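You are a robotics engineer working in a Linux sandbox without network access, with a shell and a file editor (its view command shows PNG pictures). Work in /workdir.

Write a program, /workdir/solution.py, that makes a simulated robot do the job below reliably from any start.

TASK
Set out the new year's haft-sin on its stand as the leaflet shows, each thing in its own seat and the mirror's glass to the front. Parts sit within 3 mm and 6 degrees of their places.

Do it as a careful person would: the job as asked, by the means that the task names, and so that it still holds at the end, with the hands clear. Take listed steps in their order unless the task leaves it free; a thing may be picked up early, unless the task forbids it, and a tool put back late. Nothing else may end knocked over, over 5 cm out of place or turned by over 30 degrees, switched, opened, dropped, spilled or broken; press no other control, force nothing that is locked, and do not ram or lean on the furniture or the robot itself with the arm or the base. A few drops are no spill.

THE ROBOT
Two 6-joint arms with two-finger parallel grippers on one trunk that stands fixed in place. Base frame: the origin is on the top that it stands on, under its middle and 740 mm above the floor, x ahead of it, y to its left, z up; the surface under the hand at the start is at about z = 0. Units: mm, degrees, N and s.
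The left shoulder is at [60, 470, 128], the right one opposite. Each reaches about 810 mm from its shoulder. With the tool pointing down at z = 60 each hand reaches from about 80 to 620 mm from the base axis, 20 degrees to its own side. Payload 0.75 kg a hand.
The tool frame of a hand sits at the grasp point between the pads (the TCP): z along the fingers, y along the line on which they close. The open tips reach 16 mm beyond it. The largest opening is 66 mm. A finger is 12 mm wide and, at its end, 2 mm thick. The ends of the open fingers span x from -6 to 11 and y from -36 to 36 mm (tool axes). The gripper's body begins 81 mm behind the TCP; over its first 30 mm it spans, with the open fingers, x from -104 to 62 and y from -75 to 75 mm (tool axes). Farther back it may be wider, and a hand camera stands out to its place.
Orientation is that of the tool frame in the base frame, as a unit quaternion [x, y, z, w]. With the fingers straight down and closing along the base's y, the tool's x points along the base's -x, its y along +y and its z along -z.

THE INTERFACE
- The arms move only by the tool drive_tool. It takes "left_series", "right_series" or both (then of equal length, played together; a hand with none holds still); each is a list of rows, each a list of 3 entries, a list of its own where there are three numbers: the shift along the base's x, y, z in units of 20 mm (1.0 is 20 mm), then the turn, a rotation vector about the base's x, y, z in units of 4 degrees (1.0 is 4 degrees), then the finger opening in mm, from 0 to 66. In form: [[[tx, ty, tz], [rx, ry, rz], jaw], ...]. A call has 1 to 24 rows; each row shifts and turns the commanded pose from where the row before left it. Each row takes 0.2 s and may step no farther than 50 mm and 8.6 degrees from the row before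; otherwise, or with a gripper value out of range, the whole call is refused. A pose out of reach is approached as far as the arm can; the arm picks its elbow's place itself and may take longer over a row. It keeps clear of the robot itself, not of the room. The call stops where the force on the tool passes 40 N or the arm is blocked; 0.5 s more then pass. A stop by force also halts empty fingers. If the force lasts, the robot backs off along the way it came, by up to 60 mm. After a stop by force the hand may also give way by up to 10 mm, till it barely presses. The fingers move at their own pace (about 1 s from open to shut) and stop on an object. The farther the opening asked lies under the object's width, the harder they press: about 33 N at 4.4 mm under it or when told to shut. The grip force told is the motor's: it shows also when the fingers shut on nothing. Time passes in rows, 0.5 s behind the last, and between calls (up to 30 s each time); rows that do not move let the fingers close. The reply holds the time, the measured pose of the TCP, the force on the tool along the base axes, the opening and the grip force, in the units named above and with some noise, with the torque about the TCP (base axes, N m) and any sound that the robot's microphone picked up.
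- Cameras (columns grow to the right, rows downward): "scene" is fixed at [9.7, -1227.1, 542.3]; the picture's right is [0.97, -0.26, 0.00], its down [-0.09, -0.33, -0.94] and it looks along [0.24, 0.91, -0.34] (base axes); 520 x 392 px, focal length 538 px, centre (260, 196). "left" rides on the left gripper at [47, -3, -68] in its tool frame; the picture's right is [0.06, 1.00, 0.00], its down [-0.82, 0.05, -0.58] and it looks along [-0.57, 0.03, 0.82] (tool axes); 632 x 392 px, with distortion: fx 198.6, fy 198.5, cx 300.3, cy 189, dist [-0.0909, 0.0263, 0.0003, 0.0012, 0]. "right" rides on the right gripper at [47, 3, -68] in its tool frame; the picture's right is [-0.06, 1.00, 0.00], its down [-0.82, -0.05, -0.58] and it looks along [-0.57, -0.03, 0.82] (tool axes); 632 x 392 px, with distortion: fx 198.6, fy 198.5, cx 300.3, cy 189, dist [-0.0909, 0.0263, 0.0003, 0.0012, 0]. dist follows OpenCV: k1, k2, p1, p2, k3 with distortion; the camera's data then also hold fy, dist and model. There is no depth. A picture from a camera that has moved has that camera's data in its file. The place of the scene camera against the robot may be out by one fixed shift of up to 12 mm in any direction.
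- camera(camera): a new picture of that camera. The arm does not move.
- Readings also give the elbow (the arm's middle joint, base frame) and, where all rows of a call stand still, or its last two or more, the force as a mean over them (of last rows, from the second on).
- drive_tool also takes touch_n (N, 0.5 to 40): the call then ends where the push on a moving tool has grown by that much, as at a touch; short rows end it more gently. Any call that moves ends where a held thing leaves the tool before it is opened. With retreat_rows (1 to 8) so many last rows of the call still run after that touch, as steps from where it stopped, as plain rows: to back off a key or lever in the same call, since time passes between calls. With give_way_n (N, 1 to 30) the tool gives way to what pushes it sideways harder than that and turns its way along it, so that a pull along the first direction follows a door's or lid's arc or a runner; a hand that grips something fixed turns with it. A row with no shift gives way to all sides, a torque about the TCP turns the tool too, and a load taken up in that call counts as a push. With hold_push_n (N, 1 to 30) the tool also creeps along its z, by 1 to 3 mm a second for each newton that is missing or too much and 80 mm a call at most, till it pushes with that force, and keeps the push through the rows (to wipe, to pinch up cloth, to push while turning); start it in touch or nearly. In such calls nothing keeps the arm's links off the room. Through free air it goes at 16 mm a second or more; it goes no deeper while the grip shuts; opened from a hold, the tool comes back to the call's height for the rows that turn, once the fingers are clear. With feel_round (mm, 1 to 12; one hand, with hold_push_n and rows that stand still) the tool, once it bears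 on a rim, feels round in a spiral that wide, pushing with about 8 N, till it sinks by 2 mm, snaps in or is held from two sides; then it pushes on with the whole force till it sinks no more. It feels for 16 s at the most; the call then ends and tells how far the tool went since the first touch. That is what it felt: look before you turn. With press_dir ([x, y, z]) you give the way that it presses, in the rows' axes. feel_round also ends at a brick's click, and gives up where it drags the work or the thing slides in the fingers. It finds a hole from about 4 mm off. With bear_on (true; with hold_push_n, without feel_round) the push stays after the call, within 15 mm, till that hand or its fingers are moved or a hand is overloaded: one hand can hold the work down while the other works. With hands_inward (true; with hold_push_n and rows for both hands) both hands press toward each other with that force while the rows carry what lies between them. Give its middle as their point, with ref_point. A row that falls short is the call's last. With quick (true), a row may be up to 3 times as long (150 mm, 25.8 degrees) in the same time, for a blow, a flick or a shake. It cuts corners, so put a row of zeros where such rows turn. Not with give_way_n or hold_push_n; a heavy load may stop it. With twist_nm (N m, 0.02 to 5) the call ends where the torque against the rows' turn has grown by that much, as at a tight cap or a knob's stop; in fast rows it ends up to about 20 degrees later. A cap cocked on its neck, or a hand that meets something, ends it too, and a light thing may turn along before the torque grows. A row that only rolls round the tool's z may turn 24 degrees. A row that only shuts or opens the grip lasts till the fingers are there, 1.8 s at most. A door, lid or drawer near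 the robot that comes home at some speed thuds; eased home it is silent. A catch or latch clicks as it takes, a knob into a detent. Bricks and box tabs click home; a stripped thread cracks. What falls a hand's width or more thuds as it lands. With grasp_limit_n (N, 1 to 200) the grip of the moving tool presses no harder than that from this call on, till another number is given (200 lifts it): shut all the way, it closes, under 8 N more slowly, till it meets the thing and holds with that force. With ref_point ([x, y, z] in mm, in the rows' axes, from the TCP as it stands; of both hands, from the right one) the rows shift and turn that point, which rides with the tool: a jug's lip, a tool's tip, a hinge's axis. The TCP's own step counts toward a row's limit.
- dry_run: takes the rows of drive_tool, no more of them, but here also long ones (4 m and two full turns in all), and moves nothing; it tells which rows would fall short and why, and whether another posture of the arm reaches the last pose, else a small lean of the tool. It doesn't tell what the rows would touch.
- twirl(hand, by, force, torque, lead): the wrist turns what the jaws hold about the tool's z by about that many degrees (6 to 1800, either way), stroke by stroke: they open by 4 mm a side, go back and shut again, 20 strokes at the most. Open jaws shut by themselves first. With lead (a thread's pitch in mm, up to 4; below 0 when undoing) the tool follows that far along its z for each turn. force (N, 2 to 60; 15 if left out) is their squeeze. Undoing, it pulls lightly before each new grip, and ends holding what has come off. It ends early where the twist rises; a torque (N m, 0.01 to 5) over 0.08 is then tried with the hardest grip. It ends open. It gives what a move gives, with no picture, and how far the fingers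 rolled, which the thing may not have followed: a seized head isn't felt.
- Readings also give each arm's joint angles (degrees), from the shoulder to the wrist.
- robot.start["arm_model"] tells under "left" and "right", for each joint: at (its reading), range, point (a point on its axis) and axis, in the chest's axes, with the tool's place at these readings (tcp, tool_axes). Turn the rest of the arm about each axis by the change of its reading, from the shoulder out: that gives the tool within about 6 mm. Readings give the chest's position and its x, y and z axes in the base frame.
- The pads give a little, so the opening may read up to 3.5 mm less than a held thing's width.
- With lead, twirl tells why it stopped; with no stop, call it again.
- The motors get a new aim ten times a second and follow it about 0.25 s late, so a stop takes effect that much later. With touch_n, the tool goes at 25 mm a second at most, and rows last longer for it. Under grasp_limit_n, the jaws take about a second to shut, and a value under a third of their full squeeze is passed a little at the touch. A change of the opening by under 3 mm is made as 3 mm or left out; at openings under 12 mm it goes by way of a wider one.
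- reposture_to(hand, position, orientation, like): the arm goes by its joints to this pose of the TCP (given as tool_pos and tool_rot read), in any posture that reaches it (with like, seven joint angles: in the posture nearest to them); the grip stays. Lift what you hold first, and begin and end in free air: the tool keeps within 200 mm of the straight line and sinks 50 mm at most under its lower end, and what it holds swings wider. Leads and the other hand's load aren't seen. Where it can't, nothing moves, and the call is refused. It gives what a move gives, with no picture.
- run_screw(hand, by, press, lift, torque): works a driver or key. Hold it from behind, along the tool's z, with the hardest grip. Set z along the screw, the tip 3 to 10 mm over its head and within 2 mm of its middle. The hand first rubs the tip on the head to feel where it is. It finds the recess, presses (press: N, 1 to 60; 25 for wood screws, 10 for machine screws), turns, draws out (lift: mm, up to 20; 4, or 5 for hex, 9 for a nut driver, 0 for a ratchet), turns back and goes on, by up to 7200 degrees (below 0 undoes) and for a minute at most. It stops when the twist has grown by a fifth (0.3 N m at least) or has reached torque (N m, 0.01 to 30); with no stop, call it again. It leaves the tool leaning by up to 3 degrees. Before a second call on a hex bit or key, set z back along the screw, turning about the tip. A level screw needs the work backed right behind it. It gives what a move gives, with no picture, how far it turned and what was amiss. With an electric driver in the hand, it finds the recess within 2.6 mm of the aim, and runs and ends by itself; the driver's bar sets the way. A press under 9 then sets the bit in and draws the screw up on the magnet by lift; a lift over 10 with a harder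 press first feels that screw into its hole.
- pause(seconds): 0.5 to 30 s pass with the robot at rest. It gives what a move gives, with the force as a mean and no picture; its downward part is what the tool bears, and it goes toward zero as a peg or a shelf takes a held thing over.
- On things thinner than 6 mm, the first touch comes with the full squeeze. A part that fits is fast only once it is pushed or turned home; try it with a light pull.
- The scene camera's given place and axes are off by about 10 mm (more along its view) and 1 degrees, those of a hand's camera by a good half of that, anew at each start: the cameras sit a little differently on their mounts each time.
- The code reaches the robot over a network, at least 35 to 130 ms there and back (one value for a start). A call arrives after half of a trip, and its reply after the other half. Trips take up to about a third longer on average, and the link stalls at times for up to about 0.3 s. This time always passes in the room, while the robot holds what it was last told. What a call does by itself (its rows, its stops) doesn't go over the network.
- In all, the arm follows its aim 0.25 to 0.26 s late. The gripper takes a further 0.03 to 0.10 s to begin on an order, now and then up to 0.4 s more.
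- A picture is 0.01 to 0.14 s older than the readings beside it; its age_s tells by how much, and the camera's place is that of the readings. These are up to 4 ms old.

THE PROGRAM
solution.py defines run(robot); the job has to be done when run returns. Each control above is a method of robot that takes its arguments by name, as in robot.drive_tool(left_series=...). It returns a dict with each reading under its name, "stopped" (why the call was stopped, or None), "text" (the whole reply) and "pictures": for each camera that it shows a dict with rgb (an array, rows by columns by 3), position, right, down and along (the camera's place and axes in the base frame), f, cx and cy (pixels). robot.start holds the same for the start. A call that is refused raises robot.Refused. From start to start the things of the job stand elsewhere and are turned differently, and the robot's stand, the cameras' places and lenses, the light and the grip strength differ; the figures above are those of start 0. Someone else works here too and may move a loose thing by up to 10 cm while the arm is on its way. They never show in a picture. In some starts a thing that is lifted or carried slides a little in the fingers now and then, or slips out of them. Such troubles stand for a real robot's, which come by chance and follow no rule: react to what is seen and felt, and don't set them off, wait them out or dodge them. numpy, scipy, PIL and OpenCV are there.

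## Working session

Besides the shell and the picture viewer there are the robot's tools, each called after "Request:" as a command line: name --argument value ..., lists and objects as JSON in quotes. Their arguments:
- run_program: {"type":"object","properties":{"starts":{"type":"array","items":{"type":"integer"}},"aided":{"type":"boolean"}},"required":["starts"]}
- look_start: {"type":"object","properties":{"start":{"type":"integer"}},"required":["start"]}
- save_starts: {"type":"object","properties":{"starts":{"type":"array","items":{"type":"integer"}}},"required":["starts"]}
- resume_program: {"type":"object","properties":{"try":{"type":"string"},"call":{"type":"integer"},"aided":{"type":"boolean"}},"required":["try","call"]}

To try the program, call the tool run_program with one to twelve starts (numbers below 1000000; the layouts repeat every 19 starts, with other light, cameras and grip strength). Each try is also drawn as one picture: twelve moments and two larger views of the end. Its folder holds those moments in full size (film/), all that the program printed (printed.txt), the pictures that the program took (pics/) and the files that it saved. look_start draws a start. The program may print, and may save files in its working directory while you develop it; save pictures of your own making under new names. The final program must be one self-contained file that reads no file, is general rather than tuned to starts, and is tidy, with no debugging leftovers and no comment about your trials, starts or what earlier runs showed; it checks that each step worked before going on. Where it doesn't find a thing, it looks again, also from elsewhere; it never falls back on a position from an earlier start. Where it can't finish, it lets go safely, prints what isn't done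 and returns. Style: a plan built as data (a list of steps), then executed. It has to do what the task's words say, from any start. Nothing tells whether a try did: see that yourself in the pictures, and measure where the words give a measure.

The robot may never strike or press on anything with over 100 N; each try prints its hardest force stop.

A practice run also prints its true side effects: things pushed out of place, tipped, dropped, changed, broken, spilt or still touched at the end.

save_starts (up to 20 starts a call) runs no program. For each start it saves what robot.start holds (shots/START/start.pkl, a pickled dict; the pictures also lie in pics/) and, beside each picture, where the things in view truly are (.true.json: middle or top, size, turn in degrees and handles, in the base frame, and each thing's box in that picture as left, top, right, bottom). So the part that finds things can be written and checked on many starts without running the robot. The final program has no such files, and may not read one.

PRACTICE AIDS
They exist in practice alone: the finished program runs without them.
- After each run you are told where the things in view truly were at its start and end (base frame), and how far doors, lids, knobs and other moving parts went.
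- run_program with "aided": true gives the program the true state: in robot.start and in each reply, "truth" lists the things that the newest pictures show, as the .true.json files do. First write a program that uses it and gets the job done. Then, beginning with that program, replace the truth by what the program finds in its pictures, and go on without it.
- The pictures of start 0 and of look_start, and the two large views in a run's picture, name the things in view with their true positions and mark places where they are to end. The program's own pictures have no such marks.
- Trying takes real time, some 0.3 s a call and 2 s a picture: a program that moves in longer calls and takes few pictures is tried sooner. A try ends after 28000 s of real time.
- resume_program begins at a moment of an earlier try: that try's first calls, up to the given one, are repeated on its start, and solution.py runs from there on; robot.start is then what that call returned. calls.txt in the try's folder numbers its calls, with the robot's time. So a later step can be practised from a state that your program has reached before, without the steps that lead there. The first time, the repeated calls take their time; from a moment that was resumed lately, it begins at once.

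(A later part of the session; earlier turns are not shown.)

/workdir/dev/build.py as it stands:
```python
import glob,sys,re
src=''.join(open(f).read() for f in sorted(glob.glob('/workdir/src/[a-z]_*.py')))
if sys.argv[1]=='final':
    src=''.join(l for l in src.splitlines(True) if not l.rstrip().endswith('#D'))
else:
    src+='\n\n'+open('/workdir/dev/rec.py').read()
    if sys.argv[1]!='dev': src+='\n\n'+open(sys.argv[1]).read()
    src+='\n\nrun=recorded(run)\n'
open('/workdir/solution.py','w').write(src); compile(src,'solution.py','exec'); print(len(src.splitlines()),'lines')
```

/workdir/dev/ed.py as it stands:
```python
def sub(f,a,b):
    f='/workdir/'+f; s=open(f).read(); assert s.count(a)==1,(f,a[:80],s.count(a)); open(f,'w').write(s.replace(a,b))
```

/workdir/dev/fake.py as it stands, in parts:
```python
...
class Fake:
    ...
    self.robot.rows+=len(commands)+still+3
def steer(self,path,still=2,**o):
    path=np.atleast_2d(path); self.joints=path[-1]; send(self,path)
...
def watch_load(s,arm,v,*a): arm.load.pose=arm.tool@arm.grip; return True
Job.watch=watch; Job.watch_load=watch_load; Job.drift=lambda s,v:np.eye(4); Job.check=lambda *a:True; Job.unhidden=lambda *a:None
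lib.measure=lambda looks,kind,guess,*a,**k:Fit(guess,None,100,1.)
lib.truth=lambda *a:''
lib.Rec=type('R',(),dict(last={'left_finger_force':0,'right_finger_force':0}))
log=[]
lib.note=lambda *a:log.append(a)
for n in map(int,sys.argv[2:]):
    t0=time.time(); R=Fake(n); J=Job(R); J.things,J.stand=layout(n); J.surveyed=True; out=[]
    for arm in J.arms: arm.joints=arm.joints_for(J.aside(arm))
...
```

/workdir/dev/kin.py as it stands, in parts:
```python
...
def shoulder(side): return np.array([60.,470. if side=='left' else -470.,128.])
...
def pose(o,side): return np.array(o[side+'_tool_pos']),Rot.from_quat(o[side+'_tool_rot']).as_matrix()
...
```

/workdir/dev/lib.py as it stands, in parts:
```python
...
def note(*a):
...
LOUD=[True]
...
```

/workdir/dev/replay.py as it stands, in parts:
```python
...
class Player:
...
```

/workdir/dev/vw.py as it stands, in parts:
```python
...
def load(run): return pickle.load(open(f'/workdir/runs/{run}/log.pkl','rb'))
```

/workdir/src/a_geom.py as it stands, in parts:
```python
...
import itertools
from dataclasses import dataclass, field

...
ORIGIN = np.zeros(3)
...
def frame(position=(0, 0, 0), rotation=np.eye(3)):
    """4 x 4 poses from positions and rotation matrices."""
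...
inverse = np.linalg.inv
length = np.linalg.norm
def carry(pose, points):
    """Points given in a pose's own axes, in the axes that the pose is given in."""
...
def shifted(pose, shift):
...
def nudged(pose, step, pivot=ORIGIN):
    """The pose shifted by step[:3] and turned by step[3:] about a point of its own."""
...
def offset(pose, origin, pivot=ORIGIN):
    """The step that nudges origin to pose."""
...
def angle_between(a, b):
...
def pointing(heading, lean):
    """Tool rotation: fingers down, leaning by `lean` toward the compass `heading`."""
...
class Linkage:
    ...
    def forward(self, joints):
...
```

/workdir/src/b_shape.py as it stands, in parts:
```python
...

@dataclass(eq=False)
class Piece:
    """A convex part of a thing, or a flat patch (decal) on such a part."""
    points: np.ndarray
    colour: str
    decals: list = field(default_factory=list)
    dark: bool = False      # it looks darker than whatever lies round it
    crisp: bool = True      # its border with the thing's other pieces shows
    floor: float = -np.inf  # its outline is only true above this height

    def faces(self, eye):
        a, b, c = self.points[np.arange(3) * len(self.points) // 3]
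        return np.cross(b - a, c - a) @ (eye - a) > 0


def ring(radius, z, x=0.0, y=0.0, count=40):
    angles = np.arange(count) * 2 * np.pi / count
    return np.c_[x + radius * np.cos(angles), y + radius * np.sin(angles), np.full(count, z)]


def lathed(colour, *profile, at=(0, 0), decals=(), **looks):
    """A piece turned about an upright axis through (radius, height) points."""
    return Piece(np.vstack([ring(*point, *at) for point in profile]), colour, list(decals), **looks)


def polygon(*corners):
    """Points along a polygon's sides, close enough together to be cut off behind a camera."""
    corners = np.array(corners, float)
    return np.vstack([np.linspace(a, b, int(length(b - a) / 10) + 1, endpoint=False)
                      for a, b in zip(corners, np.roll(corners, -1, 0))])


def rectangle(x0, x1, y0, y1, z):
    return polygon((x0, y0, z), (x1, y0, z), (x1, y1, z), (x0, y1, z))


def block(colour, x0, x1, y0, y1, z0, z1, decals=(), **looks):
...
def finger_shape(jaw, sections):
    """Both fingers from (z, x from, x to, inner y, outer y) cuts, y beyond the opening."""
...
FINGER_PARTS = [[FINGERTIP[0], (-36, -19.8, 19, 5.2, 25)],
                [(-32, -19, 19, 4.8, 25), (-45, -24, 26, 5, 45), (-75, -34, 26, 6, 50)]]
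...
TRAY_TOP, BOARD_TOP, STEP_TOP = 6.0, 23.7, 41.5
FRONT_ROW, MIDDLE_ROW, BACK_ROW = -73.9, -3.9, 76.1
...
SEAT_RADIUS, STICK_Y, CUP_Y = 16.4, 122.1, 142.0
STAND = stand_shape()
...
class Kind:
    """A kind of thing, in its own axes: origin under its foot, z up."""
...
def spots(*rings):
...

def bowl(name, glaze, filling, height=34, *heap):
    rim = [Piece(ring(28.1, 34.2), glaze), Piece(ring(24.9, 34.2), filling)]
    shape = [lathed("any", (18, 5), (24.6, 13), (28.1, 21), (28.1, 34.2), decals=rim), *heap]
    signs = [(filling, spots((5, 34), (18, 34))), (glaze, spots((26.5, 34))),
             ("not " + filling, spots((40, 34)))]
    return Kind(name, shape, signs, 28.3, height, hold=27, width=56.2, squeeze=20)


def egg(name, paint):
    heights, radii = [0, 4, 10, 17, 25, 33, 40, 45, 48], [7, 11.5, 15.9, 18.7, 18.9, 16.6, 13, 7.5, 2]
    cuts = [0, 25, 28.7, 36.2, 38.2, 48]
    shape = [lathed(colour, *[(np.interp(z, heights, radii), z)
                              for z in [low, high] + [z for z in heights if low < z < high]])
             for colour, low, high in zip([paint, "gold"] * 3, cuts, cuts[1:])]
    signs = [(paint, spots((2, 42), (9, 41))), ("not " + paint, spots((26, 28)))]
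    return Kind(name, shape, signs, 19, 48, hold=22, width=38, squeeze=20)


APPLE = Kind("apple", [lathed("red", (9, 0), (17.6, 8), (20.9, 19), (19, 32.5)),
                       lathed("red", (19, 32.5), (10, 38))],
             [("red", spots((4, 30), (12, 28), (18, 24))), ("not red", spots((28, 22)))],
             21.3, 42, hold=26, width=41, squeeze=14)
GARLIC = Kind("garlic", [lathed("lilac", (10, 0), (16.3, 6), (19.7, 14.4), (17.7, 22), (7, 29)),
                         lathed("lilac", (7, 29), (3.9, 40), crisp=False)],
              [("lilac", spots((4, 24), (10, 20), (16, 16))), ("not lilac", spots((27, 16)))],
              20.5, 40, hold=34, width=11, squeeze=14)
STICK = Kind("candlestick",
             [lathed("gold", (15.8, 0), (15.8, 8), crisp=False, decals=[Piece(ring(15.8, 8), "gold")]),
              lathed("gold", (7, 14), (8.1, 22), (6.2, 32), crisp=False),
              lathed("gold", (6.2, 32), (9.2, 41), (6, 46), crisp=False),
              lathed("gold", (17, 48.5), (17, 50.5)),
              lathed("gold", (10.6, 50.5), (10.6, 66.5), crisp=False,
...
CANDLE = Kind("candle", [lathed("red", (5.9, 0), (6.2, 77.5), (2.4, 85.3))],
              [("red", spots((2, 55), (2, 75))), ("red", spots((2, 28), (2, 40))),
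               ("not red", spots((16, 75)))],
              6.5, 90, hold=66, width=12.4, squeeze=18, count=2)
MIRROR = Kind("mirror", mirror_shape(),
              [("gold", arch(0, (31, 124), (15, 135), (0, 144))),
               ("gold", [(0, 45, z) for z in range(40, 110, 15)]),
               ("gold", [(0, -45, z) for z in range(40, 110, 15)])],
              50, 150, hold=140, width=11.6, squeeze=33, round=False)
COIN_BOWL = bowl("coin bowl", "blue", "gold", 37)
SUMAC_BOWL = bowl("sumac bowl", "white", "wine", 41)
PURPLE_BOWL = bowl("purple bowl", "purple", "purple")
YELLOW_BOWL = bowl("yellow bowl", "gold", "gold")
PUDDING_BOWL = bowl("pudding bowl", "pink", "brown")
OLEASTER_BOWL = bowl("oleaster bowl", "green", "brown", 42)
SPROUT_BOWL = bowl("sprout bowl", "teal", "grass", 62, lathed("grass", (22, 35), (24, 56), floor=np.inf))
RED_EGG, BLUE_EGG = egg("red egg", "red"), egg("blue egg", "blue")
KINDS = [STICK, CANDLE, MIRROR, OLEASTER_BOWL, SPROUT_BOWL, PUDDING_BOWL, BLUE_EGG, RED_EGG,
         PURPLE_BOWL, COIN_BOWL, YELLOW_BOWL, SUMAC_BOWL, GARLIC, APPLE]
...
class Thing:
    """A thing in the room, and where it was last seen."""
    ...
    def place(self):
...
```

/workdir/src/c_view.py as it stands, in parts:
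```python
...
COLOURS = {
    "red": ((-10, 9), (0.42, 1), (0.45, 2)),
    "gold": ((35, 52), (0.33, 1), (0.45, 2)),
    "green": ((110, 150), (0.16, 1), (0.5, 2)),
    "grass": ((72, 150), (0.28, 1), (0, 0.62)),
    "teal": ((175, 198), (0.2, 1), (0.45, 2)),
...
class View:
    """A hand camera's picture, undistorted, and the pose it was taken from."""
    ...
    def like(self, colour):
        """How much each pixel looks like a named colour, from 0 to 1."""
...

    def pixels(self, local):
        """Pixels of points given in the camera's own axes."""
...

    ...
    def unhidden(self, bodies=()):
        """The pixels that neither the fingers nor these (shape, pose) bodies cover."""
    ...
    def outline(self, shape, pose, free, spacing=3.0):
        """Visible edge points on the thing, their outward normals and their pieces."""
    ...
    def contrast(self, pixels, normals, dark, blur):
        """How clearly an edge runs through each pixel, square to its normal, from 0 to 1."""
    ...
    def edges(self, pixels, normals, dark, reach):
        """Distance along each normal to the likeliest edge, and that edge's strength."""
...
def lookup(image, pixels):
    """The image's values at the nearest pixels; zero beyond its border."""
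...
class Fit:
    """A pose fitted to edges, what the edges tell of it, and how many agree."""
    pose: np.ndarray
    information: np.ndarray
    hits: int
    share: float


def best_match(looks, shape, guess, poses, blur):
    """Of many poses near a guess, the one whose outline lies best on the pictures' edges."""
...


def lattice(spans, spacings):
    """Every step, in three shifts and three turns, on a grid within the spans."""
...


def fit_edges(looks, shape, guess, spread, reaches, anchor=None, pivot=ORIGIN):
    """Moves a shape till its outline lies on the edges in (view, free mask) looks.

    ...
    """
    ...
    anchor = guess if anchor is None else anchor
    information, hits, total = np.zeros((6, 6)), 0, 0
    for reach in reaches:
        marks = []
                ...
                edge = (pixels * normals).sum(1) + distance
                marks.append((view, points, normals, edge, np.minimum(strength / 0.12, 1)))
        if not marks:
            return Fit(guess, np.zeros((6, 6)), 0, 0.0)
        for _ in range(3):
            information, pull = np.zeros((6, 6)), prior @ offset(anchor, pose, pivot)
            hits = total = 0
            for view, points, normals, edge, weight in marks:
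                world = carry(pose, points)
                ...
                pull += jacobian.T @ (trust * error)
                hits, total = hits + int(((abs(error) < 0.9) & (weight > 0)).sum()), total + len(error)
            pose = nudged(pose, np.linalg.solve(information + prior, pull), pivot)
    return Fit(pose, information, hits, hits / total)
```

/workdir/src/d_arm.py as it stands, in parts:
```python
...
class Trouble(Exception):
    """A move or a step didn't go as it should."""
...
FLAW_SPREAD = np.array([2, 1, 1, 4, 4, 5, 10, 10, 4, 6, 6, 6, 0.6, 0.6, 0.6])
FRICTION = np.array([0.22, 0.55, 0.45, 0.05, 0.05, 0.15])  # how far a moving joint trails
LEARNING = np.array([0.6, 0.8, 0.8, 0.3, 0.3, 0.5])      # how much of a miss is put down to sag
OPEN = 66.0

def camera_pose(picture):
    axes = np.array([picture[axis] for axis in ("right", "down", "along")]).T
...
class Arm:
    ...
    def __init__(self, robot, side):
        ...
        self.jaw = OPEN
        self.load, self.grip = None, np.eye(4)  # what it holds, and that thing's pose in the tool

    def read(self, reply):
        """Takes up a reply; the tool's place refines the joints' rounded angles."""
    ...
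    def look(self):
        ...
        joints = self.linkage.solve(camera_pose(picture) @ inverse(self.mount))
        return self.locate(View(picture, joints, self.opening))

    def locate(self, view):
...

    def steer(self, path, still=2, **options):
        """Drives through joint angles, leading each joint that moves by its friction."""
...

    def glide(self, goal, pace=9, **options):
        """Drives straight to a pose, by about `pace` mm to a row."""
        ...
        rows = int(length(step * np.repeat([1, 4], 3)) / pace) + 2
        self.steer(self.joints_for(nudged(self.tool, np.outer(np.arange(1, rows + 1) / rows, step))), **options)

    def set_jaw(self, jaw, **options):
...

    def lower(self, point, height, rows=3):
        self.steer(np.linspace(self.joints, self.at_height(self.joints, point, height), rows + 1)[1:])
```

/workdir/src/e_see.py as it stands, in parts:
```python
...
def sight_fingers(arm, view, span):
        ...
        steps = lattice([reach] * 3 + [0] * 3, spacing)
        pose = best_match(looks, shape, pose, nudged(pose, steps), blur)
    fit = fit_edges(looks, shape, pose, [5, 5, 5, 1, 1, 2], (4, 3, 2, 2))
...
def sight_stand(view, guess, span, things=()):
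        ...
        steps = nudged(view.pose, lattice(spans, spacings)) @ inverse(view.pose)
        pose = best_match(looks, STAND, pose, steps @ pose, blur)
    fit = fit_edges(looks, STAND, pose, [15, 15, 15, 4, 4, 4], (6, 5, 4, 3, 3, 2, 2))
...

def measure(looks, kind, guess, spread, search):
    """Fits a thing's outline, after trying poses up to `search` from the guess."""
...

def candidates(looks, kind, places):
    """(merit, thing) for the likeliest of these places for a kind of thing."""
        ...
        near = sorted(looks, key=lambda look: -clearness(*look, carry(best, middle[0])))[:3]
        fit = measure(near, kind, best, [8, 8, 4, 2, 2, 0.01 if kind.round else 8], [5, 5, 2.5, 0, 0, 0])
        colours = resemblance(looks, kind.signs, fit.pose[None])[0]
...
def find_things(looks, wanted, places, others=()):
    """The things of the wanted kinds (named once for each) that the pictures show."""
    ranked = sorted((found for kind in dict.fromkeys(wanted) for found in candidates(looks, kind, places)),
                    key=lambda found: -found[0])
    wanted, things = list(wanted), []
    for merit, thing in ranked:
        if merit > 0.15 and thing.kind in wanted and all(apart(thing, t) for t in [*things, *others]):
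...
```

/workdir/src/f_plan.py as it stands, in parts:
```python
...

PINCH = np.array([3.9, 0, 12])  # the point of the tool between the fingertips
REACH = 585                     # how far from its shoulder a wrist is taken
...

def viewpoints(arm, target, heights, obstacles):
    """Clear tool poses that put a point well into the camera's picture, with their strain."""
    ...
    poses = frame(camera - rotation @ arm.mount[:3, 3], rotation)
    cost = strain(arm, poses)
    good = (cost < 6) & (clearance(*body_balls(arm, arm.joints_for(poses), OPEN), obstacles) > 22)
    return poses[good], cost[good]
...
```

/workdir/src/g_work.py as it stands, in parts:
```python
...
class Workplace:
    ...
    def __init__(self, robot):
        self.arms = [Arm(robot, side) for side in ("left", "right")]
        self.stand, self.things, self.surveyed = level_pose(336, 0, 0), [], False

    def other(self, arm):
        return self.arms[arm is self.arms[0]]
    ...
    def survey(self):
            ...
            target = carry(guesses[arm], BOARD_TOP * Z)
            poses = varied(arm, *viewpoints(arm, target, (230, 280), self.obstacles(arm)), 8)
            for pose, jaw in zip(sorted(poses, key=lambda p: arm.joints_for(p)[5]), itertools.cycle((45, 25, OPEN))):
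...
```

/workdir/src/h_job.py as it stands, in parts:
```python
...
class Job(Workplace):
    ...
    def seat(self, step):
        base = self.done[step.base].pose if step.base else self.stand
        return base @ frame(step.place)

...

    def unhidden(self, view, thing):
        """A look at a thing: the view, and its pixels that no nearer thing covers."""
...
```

View /workdir/v/a.png

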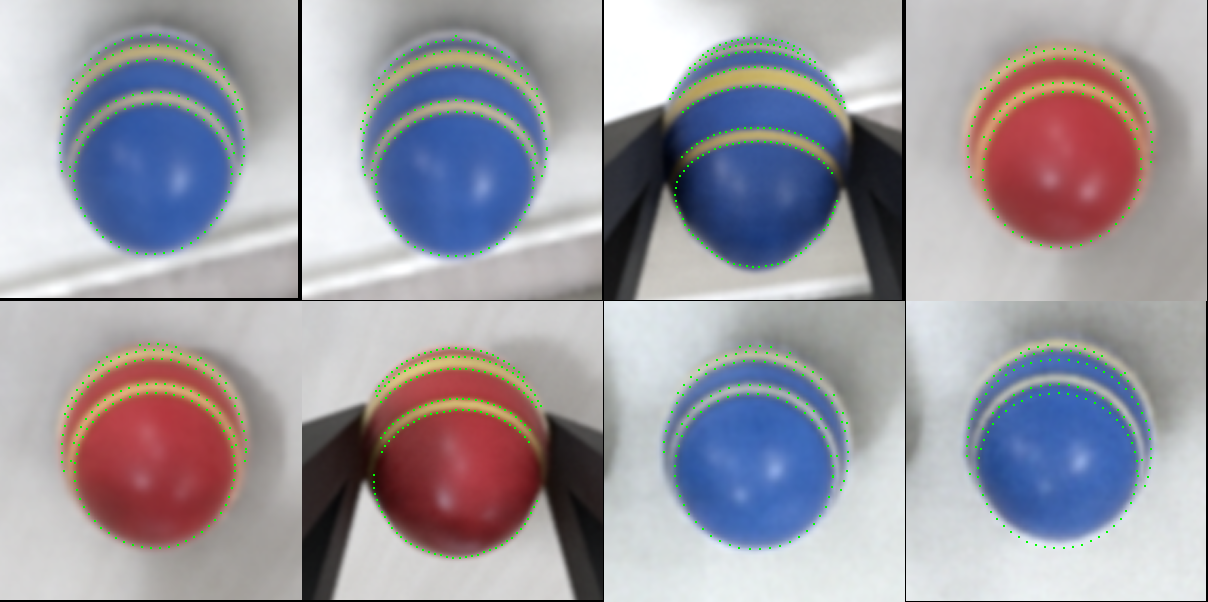

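```bash
cd /workdir; python - <<'EOF'
import sys; sys.path.insert(0,'dev')
from ed import sub
def between(f,a,b):
    s=open(f).read(); return s[s.index(a):s.index(b)]
f='src/b_shape.py'
sub(f,between(f,'def bowl(','APPLE = Kind'),'''def bowl(name, glaze, filling, height=34, *heap):
    rim = [Piece(ring(28.1, 34.2), glaze), Piece(ring(24.9, 34.2), filling, dark=filling in ("wine", "grass"))]
    shape = [lathed("any", (18, 5), (24.6, 13), (28.1, 21), (28.1, 34.2), decals=rim), *heap]
    signs = [(filling, spots((5, 34), (18, 34))), (glaze, spots((26.5, 34))),
             ("not " + filling, spots((40, 34)))]
    return Kind(name, shape, signs, 28.3, height, hold=27, width=56.2, squeeze=28)


def egg(name, paint):
    heights, radii = [0, 4, 10, 17, 25, 33, 40, 45, 48], [7, 12, 16.8, 18.9, 18.7, 16.2, 13, 8.4, 2]
    cuts = [0, 14.8, 17.8, 22.7, 27.1, 34.3, 36.5, 48]
    shape = [lathed(colour, *[(np.interp(z, heights, radii), z)
                              for z in [low, high] + [z for z in heights if low < z < high]])
             for colour, low, high in zip([paint, "gold"] * 4, cuts, cuts[1:])]
    signs = [(paint, spots((2, 42), (9, 41))), ("not " + paint, spots((26, 28)))]
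    return Kind(name, shape, signs, 19, 48, hold=20, width=37.8, squeeze=22)


''')
sub(f,'''SPROUT_BOWL = bowl("sprout bowl", "teal", "grass", 62, lathed("grass", (22, 35), (24, 56), floor=np.inf))''',
'''SPROUT_BOWL = bowl("sprout bowl", "teal", "grass", 62,
                   lathed("pink", (22.5, 42), (22.5, 45.4), decals=[Piece(ring(22.5, 45.4), "grass", dark=True)]),
                   lathed("grass", (21, 45.4), (23, 60), floor=np.inf))''')
sub(f,'21.3, 42, hold=26, width=41, squeeze=14)','21.3, 42, hold=26, width=41, squeeze=18)')
sub(f,'20.5, 40, hold=34, width=11, squeeze=14)','20.5, 40, hold=19, width=39, squeeze=18)')
sub(f,'''def ring(radius''','''def sunk(shape, depth):
    """A shape whose lowest part is hidden in a seat."""
    return [replace(piece, floor=max(piece.floor, depth), decals=sunk(piece.decals, depth)) for piece in shape]


def ring(radius''')
sub('src/a_geom.py','import dataclass, field','import dataclass, field, replace')

f='src/c_view.py'
sub(f,'''    """A pose fitted to edges, what the edges tell of it, and how many agree."""
    pose: np.ndarray
    information: np.ndarray
    hits: int
    share: float
''','''    """A pose fitted to edges, what they tell of it, and how many agree in place and in colour."""
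    pose: np.ndarray
    information: np.ndarray
    hits: int = 0
    share: float = 0.0
    merit: float = 0.0


def surest(fit, freer):
    """A fit, unless one that was left more freedom is clearly better."""
    return freer if freer.merit > 1.12 * fit.merit + 3 else fit
''')
sub(f,between(f,'def best_match','def lattice'),'''def ranked(looks, shape, guess, poses, blur):
    """Poses near a guess, sorted by how well their outlines lie on the pictures' edges."""
    scores = -1e-6 * length(offset(poses, guess), axis=1)
    for view, free in looks:
        points, normals, pieces = view.outline(shape, guess, free, spacing=2 + 2 * blur)
        if len(points):
            pixels = view.pixels(carry(inverse(view.pose) @ poses, points))
            dark = np.array([piece.dark for piece in pieces])
            scores += (view.contrast(pixels, normals, dark, blur) * lookup(free, pixels)
                       * view.agreement(pixels - 1.5 * normals, pieces)).sum(1)
    return poses[np.argsort(-scores)]


''')
sub(f,'''    def pixels(self, local):''','''    def agreement(self, pixels, pieces):
        """From 0.4 to 1: whether each pixel has the colour of its piece."""
        colours, found = np.array([piece.colour for piece in pieces]), np.full(pixels.shape[:-1], 0.5)
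        for colour in COLOURS.keys() & set(colours):
            found[..., colours == colour] = lookup(self.like(colour), pixels[..., colours == colour, :])
        return 0.4 + 0.6 * found

    def pixels(self, local):''')
sub(f,'''    information, hits, total = np.zeros((6, 6)), 0, 0
''','')
sub(f,'''marks.append((view, points, normals, edge, np.minimum(strength / 0.12, 1)))''','''coloured = view.agreement(pixels + normals * (distance[:, None] - 1.5), pieces)
                marks.append((view, points, normals, edge, np.minimum(strength / 0.12, 1), coloured))''')
sub(f,'return Fit(guess, np.zeros((6, 6)), 0, 0.0)','return Fit(guess, np.zeros((6, 6)))')
sub(f,'''            hits = total = 0
            for view, points, normals, edge, weight in marks:''','''            hits = total = merit = 0
            for view, points, normals, edge, weight, coloured in marks:''')
sub(f,'''                hits, total = hits + int(((abs(error) < 0.9) & (weight > 0)).sum()), total + len(error)
''','''                hits, total = hits + int(((abs(error) < 0.9) & (weight > 0)).sum()), total + len(error)
                merit += coloured @ (np.sqrt(weight) * np.exp(-error ** 2))
''')
sub(f,'return Fit(pose, information, hits, hits / total)','return Fit(pose, information, hits, hits / total, merit)')

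f='src/e_see.py'
sub(f,'pose = best_match(looks, shape, pose, nudged(pose, steps), blur)','pose = ranked(looks, shape, pose, nudged(pose, steps), blur)[0]')
sub(f,'pose = best_match(looks, STAND, pose, steps @ pose, blur)','pose = ranked(looks, STAND, pose, steps @ pose, blur)[0]')
sub(f,between(f,'def measure(','def candidates'),'''def measure(looks, kind, guess, spread, search, hidden=-np.inf):
    """Fits a thing's outline, starting from the best few poses up to `search` from the guess."""
    shape, pivot = sunk(kind.shape, hidden), Z * kind.hold
    spacing = np.repeat([1.7, np.degrees(4 / max(kind.height, kind.radius))], 3)
    poses, fits = ranked(looks, shape, guess, nudged(guess, lattice(search, spacing), pivot), 1.4), []
    while len(poses) and len(fits) < 4:
        fits.append(fit_edges(looks, shape, poses[0], spread, (3, 2, 2), guess, pivot))
        poses = poses[length(offset(poses[:400], poses[0], pivot) / spacing, axis=1).__gt__(1.9).nonzero()]
    return max(fits, key=lambda fit: fit.merit)


'''.replace("poses[length(offset(poses[:400], poses[0], pivot) / spacing, axis=1).__gt__(1.9).nonzero()]","poses[length(offset(poses, poses[0], pivot) / spacing, axis=1) > 1.9]"))
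sub(f,"[8, 8, 4, 2, 2, 0.01 if kind.round else 8], [5, 5, 2.5, 0, 0, 0])","[8, 8, 3, 1, 1, 0.01 if kind.round else 8], [8, 8, 3, 0, 0, 0])")
sub(f,'''    ranked = sorted((found for kind in dict.fromkeys(wanted) for found in candidates(looks, kind, places)),
                    key=lambda found: -found[0])
    wanted, things = list(wanted), []
    for merit, thing in ranked:''','''    found = [each for kind in dict.fromkeys(wanted) for each in candidates(looks, kind, places)]
    wanted, things = list(wanted), []
    for merit, thing in sorted(found, key=lambda each: -each[0]):''')

f='src/d_arm.py'
sub(f,between(f,'FRICTION = ','OPEN = '),'''LEARNING = np.array([0.25, 0.4, 0.45, 0.25, 0.3, 0.25])  # how much of a joint's miss is put down to sag
''')
sub(f,'''def camera_pose(picture):''','''def trailing(joints):
    """By how many degrees gravity pulls each joint off its aim, and friction holds it back."""
    _, lift, elbow, roll, pitch, _ = np.radians(joints).T
    hand = np.sin(lift + elbow) * np.cos(pitch) + np.cos(lift + elbow) * np.sin(pitch) * np.cos(roll)
    weight = 0.2 * np.cos(lift) + np.sin(lift) + 0.75 * np.sin(lift + elbow) + 0.13 * hand
    gravity = np.outer(weight, [0, 0.9, 0, 0, 0, 0]) + np.outer(hand, [0, 0, 0.1, 0, 0.58, 0]) + [0, 0, 0.5, 0, 0, 0]
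    return gravity, np.outer(abs(weight), [0, 0.48, 0, 0, 0, 0]) + [0.28, 0.08, 0.42, 0.1, 0.08, 0.25]


def camera_pose(picture):''')
sub(f,between(f,'    def steer(','    def glide('),'''    def steer(self, path, still=2, free=True):
        """Drives through joint angles, leading each joint by its sag and friction.

        After a move through free air, what is left of the miss corrects the sag.
        """
        path = np.atleast_2d(path)
        steps = np.diff(np.vstack([self.joints, path]), axis=0)
        way = np.sign(steps) * (abs(steps) > 0.01)
        gravity, friction = trailing(path)
        self.send(self.linkage.forward(path + self.sag - gravity + friction * way), still=still)
        if free:
            self.sag += LEARNING * (path[-1] - self.joints).clip(-1, 1) * abs(way[-1])

''')
sub(f,'''    def glide(self, goal, pace=9, **options):''','''    def glide(self, goal, pace=9, free=True):''')
sub(f,'step))), **options)','step))), free=free)')
sub(f,'''    def lower(self, point, height, rows=3):
        self.steer(np.linspace(self.joints, self.at_height(self.joints, point, height), rows + 1)[1:])
''','''    def lower(self, point, height):
        """Lowers a point of the tool by the shoulder alone; returns the height that it gets to."""
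        rows = int(abs(carry(self.tool, point)[2] - height) / 3) + 2
        self.steer(np.linspace(self.joints, self.at_height(self.joints, point, height), rows + 1)[1:], free=False)
        return carry(self.tool, point)[2]
''')
sub('src/f_plan.py','PINCH = np.array([3.9, 0, 12])','PINCH = np.array([3.9, 0, 12])')
sub('src/f_plan.py','''def viewpoints(arm, target, heights, obstacles):''','''def viewpoints(arm, target, heights, obstacles, room=22):''')
sub('src/f_plan.py','obstacles) > 22)','obstacles) > room)')

f='src/h_job.py'
sub(f,between(f,'@dataclass(eq=False)\nclass Step','LEANS = '),'''@dataclass(eq=False)
class Step:
    """One thing to set out, on the stand or in what an earlier step has set there."""
    name: str
    kind: Kind
    place: tuple      # of its foot
    depth: float      # how far that is under the seat's rim
    base: str = None
    drop: float = 0   # how far above its place it is let go, where fingers don't fit in


def in_board(name, kind, x, y):
    return Step(name, kind, (x, y, BOARD_TOP - SEAT_DEPTH), SEAT_DEPTH)


SEAT_DEPTH = 8.5
PLAN = [
    Step("left candlestick", STICK, (BACK_ROW, STICK_Y, STEP_TOP - SEAT_DEPTH), SEAT_DEPTH),
    Step("right candlestick", STICK, (BACK_ROW, -STICK_Y, STEP_TOP - SEAT_DEPTH), SEAT_DEPTH),
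    Step("left candle", CANDLE, (0, 0, 51), 15, base="left candlestick"),
    Step("right candle", CANDLE, (0, 0, 51), 15, base="right candlestick"),
    Step("mirror", MIRROR, (BACK_ROW, 0, STEP_TOP - 17), 17),
    in_board("oleaster bowl", OLEASTER_BOWL, MIDDLE_ROW, -76),
    in_board("sprout bowl", SPROUT_BOWL, MIDDLE_ROW, 0),
    in_board("pudding bowl", PUDDING_BOWL, MIDDLE_ROW, 76),
    Step("blue egg", BLUE_EGG, (0, -CUP_Y, 28.5), 5),
    Step("red egg", RED_EGG, (0, CUP_Y, 28.5), 5),
    in_board("purple bowl", PURPLE_BOWL, FRONT_ROW, -114),
    in_board("coin bowl", COIN_BOWL, FRONT_ROW, -38),
    in_board("yellow bowl", YELLOW_BOWL, FRONT_ROW, 38),
    in_board("sumac bowl", SUMAC_BOWL, FRONT_ROW, 114),
    Step("garlic", GARLIC, (0, 0, 12), 20, base="purple bowl", drop=8),
    Step("apple", APPLE, (0, 0, 12), 20, base="yellow bowl", drop=1),
]

''')
s=open(f).read(); s=s[:s.index('    def unhidden(self, view, thing):')]+'''    def unhidden(self, view, thing=None):
        """A look at a thing, or at the stand: the view, and its pixels that nothing nearer covers."""
        eye, loads = view.pose[:3, 3], [arm.load for arm in self.arms]
        bodies = [(t.kind.shape, t.pose) for t in self.things if t is not thing and (
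            thing is None or t in loads or length(t.place[:2] - eye[:2]) < length(thing.place[:2] - eye[:2]))]
        bodies += [(finger_shape(arm.opening, part), arm.tool) for arm in self.arms for part in FINGER_PARTS
                   if length(arm.tool - view.tool) > 50]
        return view, view.unhidden(bodies)

    def watch(self, view, thing, search):
        """Measures a loose thing anew; tells whether it was there."""
        kind, looks = thing.kind, [self.unhidden(view, thing)]
        spin = 0.01 if kind.round else 4
        fit = measure(looks, kind, upright(thing.pose), [8, 8, 2, 0.3, 0.3, spin], [search, search, 3, 0, 0, 0])
        fit = surest(fit, measure(looks, kind, fit.pose, [4, 4, 4, 4, 4, spin], [1.5, 1.5, 0, 5, 5, 0]))
        colours = resemblance(looks, kind.signs, fit.pose[None])[0]
        note('  watch',kind.name,fit.share,fit.hits,colours,offset(fit.pose,thing.pose,Z*kind.hold),fit.pose[:3,3],truth(kind,fit.pose)) #D
        there = fit.hits > 20 and fit.share > (0.45 if colours > 0.3 else 0.8)
        if there:
            thing.pose = fit.pose
        return there

    def watch_load(self, arm, view, hidden=-np.inf):
        """Measures how a thing lies in the hand, where it may have slid."""
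        kind, tool = arm.load.kind, arm.tool
        look, free = self.unhidden(view, arm.load)
        look = copy.copy(look)
        look.pose = inverse(tool) @ view.pose
        looks, own = [(look, free)], length(tool - view.tool) < 50
        tight = [1.5, 0.7, 1.5, 0.6, 0.8, 0.6] if own else [3, 3, 3, 2, 2, 2]
        fit = measure(looks, kind, arm.first_grip, tight, [3, 0 if own else 3, 3, 0, 0, 0], hidden)
        slid = measure(looks, kind, arm.grip, [6, 1 if own else 3, 6, 2, 8, 2], [8, 0, 8, 0, 12, 0], hidden)
        note('  load',fit.share,fit.hits,'%.0f/%.0f'%(fit.merit,slid.merit),offset(surest(fit,slid).pose,arm.grip,Z*kind.hold),carry(surest(fit,slid).pose,Z*kind.hold),truth(kind,tool@fit.pose)) #D
        if surest(fit, slid) is slid:
            fit, arm.first_grip = slid, slid.pose
        if fit.share < 0.3:
            raise Trouble(f"the {kind.name} can't be made out in the {arm.side} hand")
        arm.grip = fit.pose
        arm.load.pose = tool @ arm.grip

    def drift(self, view):
        """How the room seems shifted from here, going by the stand."""
        fit = fit_edges([self.unhidden(view)], STAND, self.stand, [3, 3, 3, 0.5, 0.5, 0.5], (5, 4, 3, 2, 2))
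        note('  drift',fit.share,fit.hits,offset(fit.pose,self.stand)) #D
        return fit.pose @ inverse(self.stand)

    def hover(self, kind):
        return kind.height - kind.hold + 32

    def pick(self, arm, thing, grip):
        kind = thing.kind
        self.park(self.other(arm))
        arm.jaw = min(kind.width + 22, OPEN)
        tool = self.stance(arm, thing, upright(thing.pose, Z * kind.hold), grip)
        self.travel(arm, shifted(tool, Z * self.hover(kind)))
        for rise, search in ((self.hover(kind) - 18, 10), (0, 3)):
            if not self.watch(arm.look(), thing, search):
                raise Trouble(f"the {kind.name} isn't where it was")
            tool = turned_like(upright(thing.pose, Z * kind.hold), tool @ grip, kind) @ inverse(grip)
            for _ in range(3):
                arm.glide(shifted(tool, Z * rise))
                miss = offset(shifted(tool, Z * rise), arm.tool, PINCH)
                note('  glide',miss) #D
                if length(miss[:2]) < 1.6 and abs(miss[2]) < 1.8 + rise / 6:
                    break
        arm.set_jaw(0, grasp_limit_n=kind.squeeze)
        note('  shut',arm.opening,Rec.last[arm.side+'_finger_force']) #D
        if not -6 < arm.opening - kind.width < 4:
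            raise Trouble(f"the {kind.name} wasn't gripped")
        arm.load, arm.grip = thing, inverse(arm.tool) @ thing.pose
        arm.grip[1, 3] -= carry(arm.grip, Z * kind.hold)[1]
        arm.first_grip = arm.grip
        arm.glide(shifted(arm.tool, Z * 38), pace=6)
        if kind.round:
            self.watch_load(arm, arm.look())

    def post_watcher(self, arm, target):
        """Brings the other arm to where it sees a point from the stand's front."""
        watcher = self.other(arm)
        poses, cost = viewpoints(watcher, target, (90, 115, 140), self.obstacles(watcher), room=30)
        sight = carry(inverse(self.stand), target) - carry(inverse(self.stand) @ poses, watcher.mount[:3, 3])
        cost += ((abs(np.degrees(np.arctan2(sight[:, 1], sight[:, 0]))) - 30) / 12) ** 2 + length(sight, axis=1) / 60
        note('  watcher',len(cost),cost.min(),sight[cost.argmin()]) #D
        self.travel(watcher, poses[cost.argmin()])
        return watcher

    def sight(self, arm, watcher, seat, base, hidden=-np.inf):
        """Measures the load and its seat in one picture; returns the seat's pose."""
        view = watcher.look()
        self.watch_load(arm, view, hidden)
        drift = self.drift(view)
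        if base and base.kind is STICK:
            guess = drift @ base.pose
            fit = measure([self.unhidden(view, base)], STICK, guess, [1, 1, 0.3, 0.2, 0.2, 0.01], [0] * 6, SEAT_DEPTH)
            note('  base',fit.share,fit.hits,offset(fit.pose,guess)) #D
            drift = fit.pose @ inverse(base.pose)
        return drift @ seat

    def aim(self, arm, watcher, seat, step, aside):
        """Brings the load's foot just above its seat; returns the seat's pose as seen from there."""
        thing, base = arm.load, self.done.get(step.base)
        for rounds in range(4):
            here = self.sight(arm, watcher, seat, base)
            entry = shifted(turned_like(here, thing.pose, thing.kind), aside + Z * step.depth)
            miss = entry[:2, 3] - arm.landing(arm.joints, arm.grip[:3, 3], entry[2, 3] - 2)
            note('  aim',miss,'up',thing.place[2]-entry[2,3],'tilt',angle_between(thing.pose[:3,2],here[:3,2])) #D
            if rounds and length(miss) < 0.4 + 0.2 * rounds:
                break
            arm.line_up(shifted(entry, -2 * Z) @ inverse(arm.grip), arm.grip[:3, 3], 9, 0.5)
        return here

    def press_home(self, arm, watcher, seat, step, here):
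        """Lowers the load till it is stopped; tells whether it is then down in its seat."""
        foot, bottom = arm.grip[:3, 3], here[2, 3] + step.drop
        height = arm.lower(foot, bottom + (1.5 if step.drop else -4))
        for push in (5, 8):
            if height < bottom + 1.2:
                break
            before, height = height, arm.lower(foot, bottom if step.drop else height - push)
            if height > before - 0.7 and height > bottom + 4:
                break
        here = self.sight(arm, watcher, seat, self.done.get(step.base), 0 if step.drop else step.depth + 3)
        miss = carry(inverse(here), arm.load.place)
        note('  down',height-bottom,'seen',miss,'tilt',angle_between(arm.load.pose[:3,2],here[:3,2])) #D
        return max(height - bottom, miss[2] - step.drop) < 3.5

    def put(self, arm, seat, step):
        thing, kind = arm.load, arm.load.kind
        self.travel(arm, shifted(self.stance(arm, thing, shifted(seat, Z * step.drop), arm.grip), Z * (step.depth + 26)))
        watcher = arm if kind.round else self.post_watcher(arm, seat[:3, 3] + Z * 70)
        for aside in [ORIGIN, ORIGIN, *ring(1.1, 0, count=4)]:
            here = self.aim(arm, watcher, seat, step, aside)
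            if self.press_home(arm, watcher, seat, step, here):
                break
            arm.glide(shifted(arm.tool, Z * (here[2, 3] + step.depth + 10 - thing.place[2])), free=False)
        else:
            raise Trouble(f"the {kind.name} doesn't go into its seat")
        arm.steer(arm.joints, still=1)
        arm.set_jaw(kind.width + 10)
        arm.load, thing.pose = None, turned_like(seat, thing.pose, kind)
        arm.glide(shifted(arm.tool, Z * self.hover(kind)))
        return watcher

    def check(self, view, thing, step):
        """Whether a view shows a thing in its seat."""
        kind, drift = thing.kind, self.drift(view)
        guess = drift @ turned_like(self.seat(step), thing.pose, kind)
        looks, spin = [self.unhidden(view, thing)], 0.01 if kind.round else 3
        fit = measure(looks, kind, guess, [1, 1, 0.7, 0.7, 0.7, spin], [1.5, 1.5, 0, 0, 0, 0], step.depth + 2)
        free = measure(looks, kind, guess, [5, 5, 5, 8, 8, spin], [3, 3, 3, 5, 5, 0], step.depth + 2)
        note('  check',fit.share,fit.hits,'%.0f/%.0f'%(fit.merit,free.merit),offset(fit.pose,guess),offset(free.pose,guess),truth(kind,fit.pose)) #D
        fit = surest(fit, free)
        thing.pose = inverse(drift) @ fit.pose
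        return True

    def perform(self, step):
        seat = self.seat(step)
        loose = [t for t in self.things if t.kind is step.kind and t not in self.done.values()]
        thing = min(loose, key=lambda t: length(t.place - seat[:3, 3]))
        for _ in range(3):
            _, arm, grip, spot = self.choose(thing, shifted(seat, Z * step.drop))
            self.pick(arm, thing, grip)
            if spot is None:
                watcher = self.put(arm, seat, step)
                self.check(watcher.look(), thing, step)
                self.done[step.name] = thing
                return
            self.put(arm, spot, Step(step.name, step.kind, ORIGIN, 0))


def run(robot):
    job = Job(robot)
    job.survey()
    for step in PLAN:
        note('STEP',step.name) #D
        job.perform(step)
    for arm in job.arms:
        job.park(arm)
'''
open(f,'w').write(s)
sub(f,'''        base = self.done[step.base].pose if step.base else self.stand
        return base @ frame(step.place)''','''        base = self.done[step.base].pose if step.base else self.stand
        return upright(base @ frame(step.place))''')
sub('src/d_arm.py','''        self.load, self.grip = None, np.eye(4)  # what it holds, and that thing's pose in the tool
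''','''        self.load = None
        self.grip = self.first_grip = np.eye(4)  # the load's pose in the tool, now and as it was taken
''')
sub('src/d_arm.py','''        return self.locate(View(picture, joints, self.opening))''','''        dump(self) #D
        return self.locate(View(picture, joints, self.opening))''')
sub('src/g_work.py','''        self.stand, self.things, self.surveyed = level_pose(336, 0, 0), [], False
''','''        self.stand, self.things, self.surveyed = level_pose(336, 0, 0), [], False
        Rec.job=self #D
''')
open('dev/rec.py','a').write('''def dump(arm):
    J=Rec.job
    with open('state.pkl','ab') as f: pickle.dump((Rec.calls,dict(stand=J.stand,things=[(t.kind.name,t.pose) for t in J.things],done={k:J.things.index(t) for k,t in getattr(J,'done',{}).items() if t in J.things},arms=[dict(joints=a.joints,opening=a.opening,flaws=a.flaws,grip=a.grip,first_grip=a.first_grip,load=J.things.index(a.load) if a.load else None) for a in J.arms])),f)
''')
open('dev/lib.py','a').write('''def dump(a): pass
def truth(*a): return ''
class Rec: last={'left_finger_force':0,'right_finger_force':0}
def job_at(A,call):
    S=A.states[call]; J=Job.__new__(Job); J.arms=list(A.arms.values()); J.stand=S['stand']; J.surveyed=True
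    J.things=[Thing(next(k for k in KINDS if k.name==n),p) for n,p in S['things']]; J.done={k:J.things[i] for k,i in S['done'].items()}
    for a,d in zip(J.arms,S['arms']): a.__dict__.update(d); a.load=None if d['load'] is None else J.things[d['load']]
    return J
''')
EOF
cat > /tmp/a.py <<'EOF'
import sys,time; sys.path.insert(0,'/workdir/dev')
from lib import *
LOUD[0]=False
for run in ('012_start1','012_start8'):
    t0=time.time(); J=Job(Player(run)); J.survey(); print(time.time()-t0,[(t.kind.name[:6],*t.place.round().astype(int).tolist()) for t in J.things])
EOF
python /tmp/a.py
```

```text
34.430363178253174 [('sumac ', 139, -113, 1), ('apple', 514, 409, 6), ('mirror', 506, -177, 7), ('red eg', 356, 548, 0), ('puddin', 423, -250, 7), ('candle', 513, 33, 6), ('blue e', 518, 266, 7), ('candle', 513, -36, 6), ('coin b', 404, 419, 4), ('yellow', 139, 340, 1), ('garlic', 439, -113, 3), ('candle', 183, 55, 2), ('candle', 515, 346, 7), ('purple', 144, -294, 1), ('oleast', 282, -128, 5), ('sprout', 247, 341, 4)]
31.15321183204651 [('sumac ', 451, -293, 7), ('blue e', 298, 342, 5), ('red eg', 335, 227, 7), ('candle', 512, -128, 6), ('candle', 438, 469, 1), ('apple', 168, 150, 2), ('candle', 512, -59, 6), ('mirror', 510, -269, 6), ('candle', 513, 14, 6), ('oleast', 359, -210, 7), ('purple', 331, -386, 2), ('coin b', 155, 334, 2), ('puddin', 250, -208, 7), ('garlic', 431, -214, 2), ('yellow', 77, 124, 1), ('sprout', 264, 238, 6)]
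```

```bash
cd /workdir; cat > dev/x_try.py <<'EOF'
def run(robot):
    job=Job(robot); job.survey()
    for step in PLAN:
        note('STEP',step.name)
        try: job.perform(step)
        except Exception as e:
            note('FAILED',traceback.format_exc()[-200:] if not isinstance(e,Trouble) else e)
            for a in job.arms:
                try:
                    if a.jaw<5:
                        a.look(); a.set_jaw(OPEN); a.load=None; a.glide(shifted(a.tool,Z*50)); a.look()
                except Exception as e: note('FAILED again',e); return
    for arm in job.arms: job.park(arm)
EOF
python dev/build.py dev/x_try.py; python - <<'EOF'
import re
s=open('/workdir/dev/fake.py').read()
s=s.replace("def steer(self,path,still=2,**o):","def steer(self,path,still=2,free=True):").replace("Job.unhidden=lambda *a:None","Job.unhidden=lambda *a:None; Job.press_home=lambda s,arm,w,seat,st,here:(arm.lower(arm.grip[:3,3],here[2,3]+st.drop),True)[1]")
s=s.replace("R=Fake(n); J=Job(R)","R=Fake(n); J=Job(R)").replace("lib.Rec=type('R',(),dict(last={'left_finger_force':0,'right_finger_force':0}))\n","")
open('/workdir/dev/fake.py','w').write(s)
EOF
python dev/fake.py NONE 1 8
```

```text
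1537 lines
1 y0 110.0 5s cpu, 488 s sim | left ca:l0/0  -  left ca:l4/30  -  mirror:r14/50  oleaste:r1/15  sprout :l1/10  pudding:r8/0>l1/15  blue eg:l3/15  red egg:l2/0  purple :r0/5  coin bo:l1/0  yellow :l0/0  sumac b:l2/15  garlic:r6/5  apple:l6/0Traceback (most recent call last):
  File "/workdir/dev/fake.py", line 42, in <module>
    try: J.perform(st)
         ~~~~~~~~~^^^^
  File "/workdir/src/h_job.py", line 282, in perform
    watcher = self.put(arm, seat, step)
  File "/workdir/src/h_job.py", line 248, in put
    watcher = arm if kind.round else self.post_watcher(arm, seat[:3, 3] + Z * 70)
                                     ~~~~~~~~~~~~~~~~~^^^^^^^^^^^^^^^^^^^^^^^^^^^
  File "/workdir/src/h_job.py", line 201, in post_watcher
    note('  watcher',len(cost),cost.min(),sight[cost.argmin()]) #D
                               ~~~~~~~~^^
    return umr_minimum(a, axis, None, out, keepdims, initial, where)
ValueError: zero-size array to reduction operation minimum which has no identity
```

```bash
cd /workdir; python - <<'EOF'
import sys; sys.path.insert(0,'dev')
from ed import sub
def between(f,a,b):
    s=open(f).read(); return s[s.index(a):s.index(b)]
f='src/f_plan.py'
sub(f,between(f,'def viewpoints','    cost = strain(arm, poses)\n    good'),'''def viewpoints(arm, target, distances, obstacles, ahead=9, room=22):
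    """Clear tool poses whose camera has a point `ahead` degrees off the fingers' way, with their strain."""
    toward = target - arm.linkage.shoulder
    bearing = np.degrees(np.arctan2(toward[1], toward[0]))
    heading, lean, distance = np.array(list(itertools.product(range(-75, 76, 15), range(-10, 41, 10), distances))).T
    rotation = pointing(bearing + heading, lean)
    camera = target - pointing(bearing + heading, lean + ahead)[..., 2] * distance[:, None]
    poses = frame(camera - rotation @ arm.mount[:3, 3], rotation)
''')
sub('src/g_work.py','(230, 280)','(250, 300)')
f='src/h_job.py'
sub(f,between(f,'        poses, cost = viewpoints(watcher',"        note('  watcher'"),'''        poses, cost = viewpoints(watcher, target, (160, 190, 220, 260), self.obstacles(watcher), ahead=30, room=28)
        sight = carry(inverse(self.stand), target) - carry(inverse(self.stand) @ poses, watcher.mount[:3, 3])
        way = sight / length(sight, axis=1, keepdims=True)
        cost += length(way - (0.7, -0.4 * np.sign(watcher.linkage.shoulder[1]), -0.6), axis=1) * 8 + length(sight, axis=1) / 40
''')
sub(f,"self.post_watcher(arm, seat[:3, 3] + Z * 70)","self.post_watcher(arm, seat[:3, 3] + Z * 60)")
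EOF
python dev/fake.py mirror 1 8 9 4 | grep -E "watcher|y0" | cut -c1-250; python dev/build.py dev/x_try.py
```

```text
  watcher 39 6.00 [141.59 -83.83 -95.  ]
1 y0 110.0 5s cpu, 488 s sim | left ca:l0/0  -  left ca:l4/30  -  mirror:r14/50  oleaste:r1/15  sprout :l1/10  pudding:r8/0>l1/15  blue eg:l3/15  red egg:l2/0  purple :r0/5  coin bo:l1/0  yellow :l0/0  sumac b:l2/15  garlic:r6/5  apple:l6/0
  watcher 22 7.01 [ 151.02 -116.16 -110.  ]
8 y0 10.0 7s cpu, 534 s sim | left ca:l5/30  right c:l7/0>r0/5  left ca:l9/40  right c:r1/15  mirror:r6/30  oleaste:r1/5  sprout :l1/15  pudding:r7/20  blue eg:l9/0>r2/0  red egg:l2/0  purple :r0/0  coin bo:l2/10  -  sumac b:r5/25  garlic:r5/0  -
  watcher 18 8.13 [ 203.44  -96.49 -130.  ]
9 y0 -40.0 9s cpu, 554 s sim | left ca:l0/10  right c:l8/10>r0/0  left ca:r8/35  right c:r0/10  mirror:r4/20  oleaste:r1/5  sprout :l14/35 sp-inf !!the left arm has no clear way  pudding:r4/15  blue eg:l9/0>r2/0  red egg:l1/0  purple :r0/5  coin bo:l
  watcher 33 6.08 [135.87 -92.81 -95.  ]
4 y0 60.0 8s cpu, 547 s sim | left ca:l1/15  right c:l6/30  left ca:l6/35  right c:r2/25  mirror:r10/40  oleaste:r1/15  sprout :l1/10  pudding:r8/0>l1/15  blue eg:l6/25  red egg:l2/0  purple :r0/0  coin bo:l2/15  yellow :l0/0  sumac b:r7/0>l0/5  garl
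1537 lines
```

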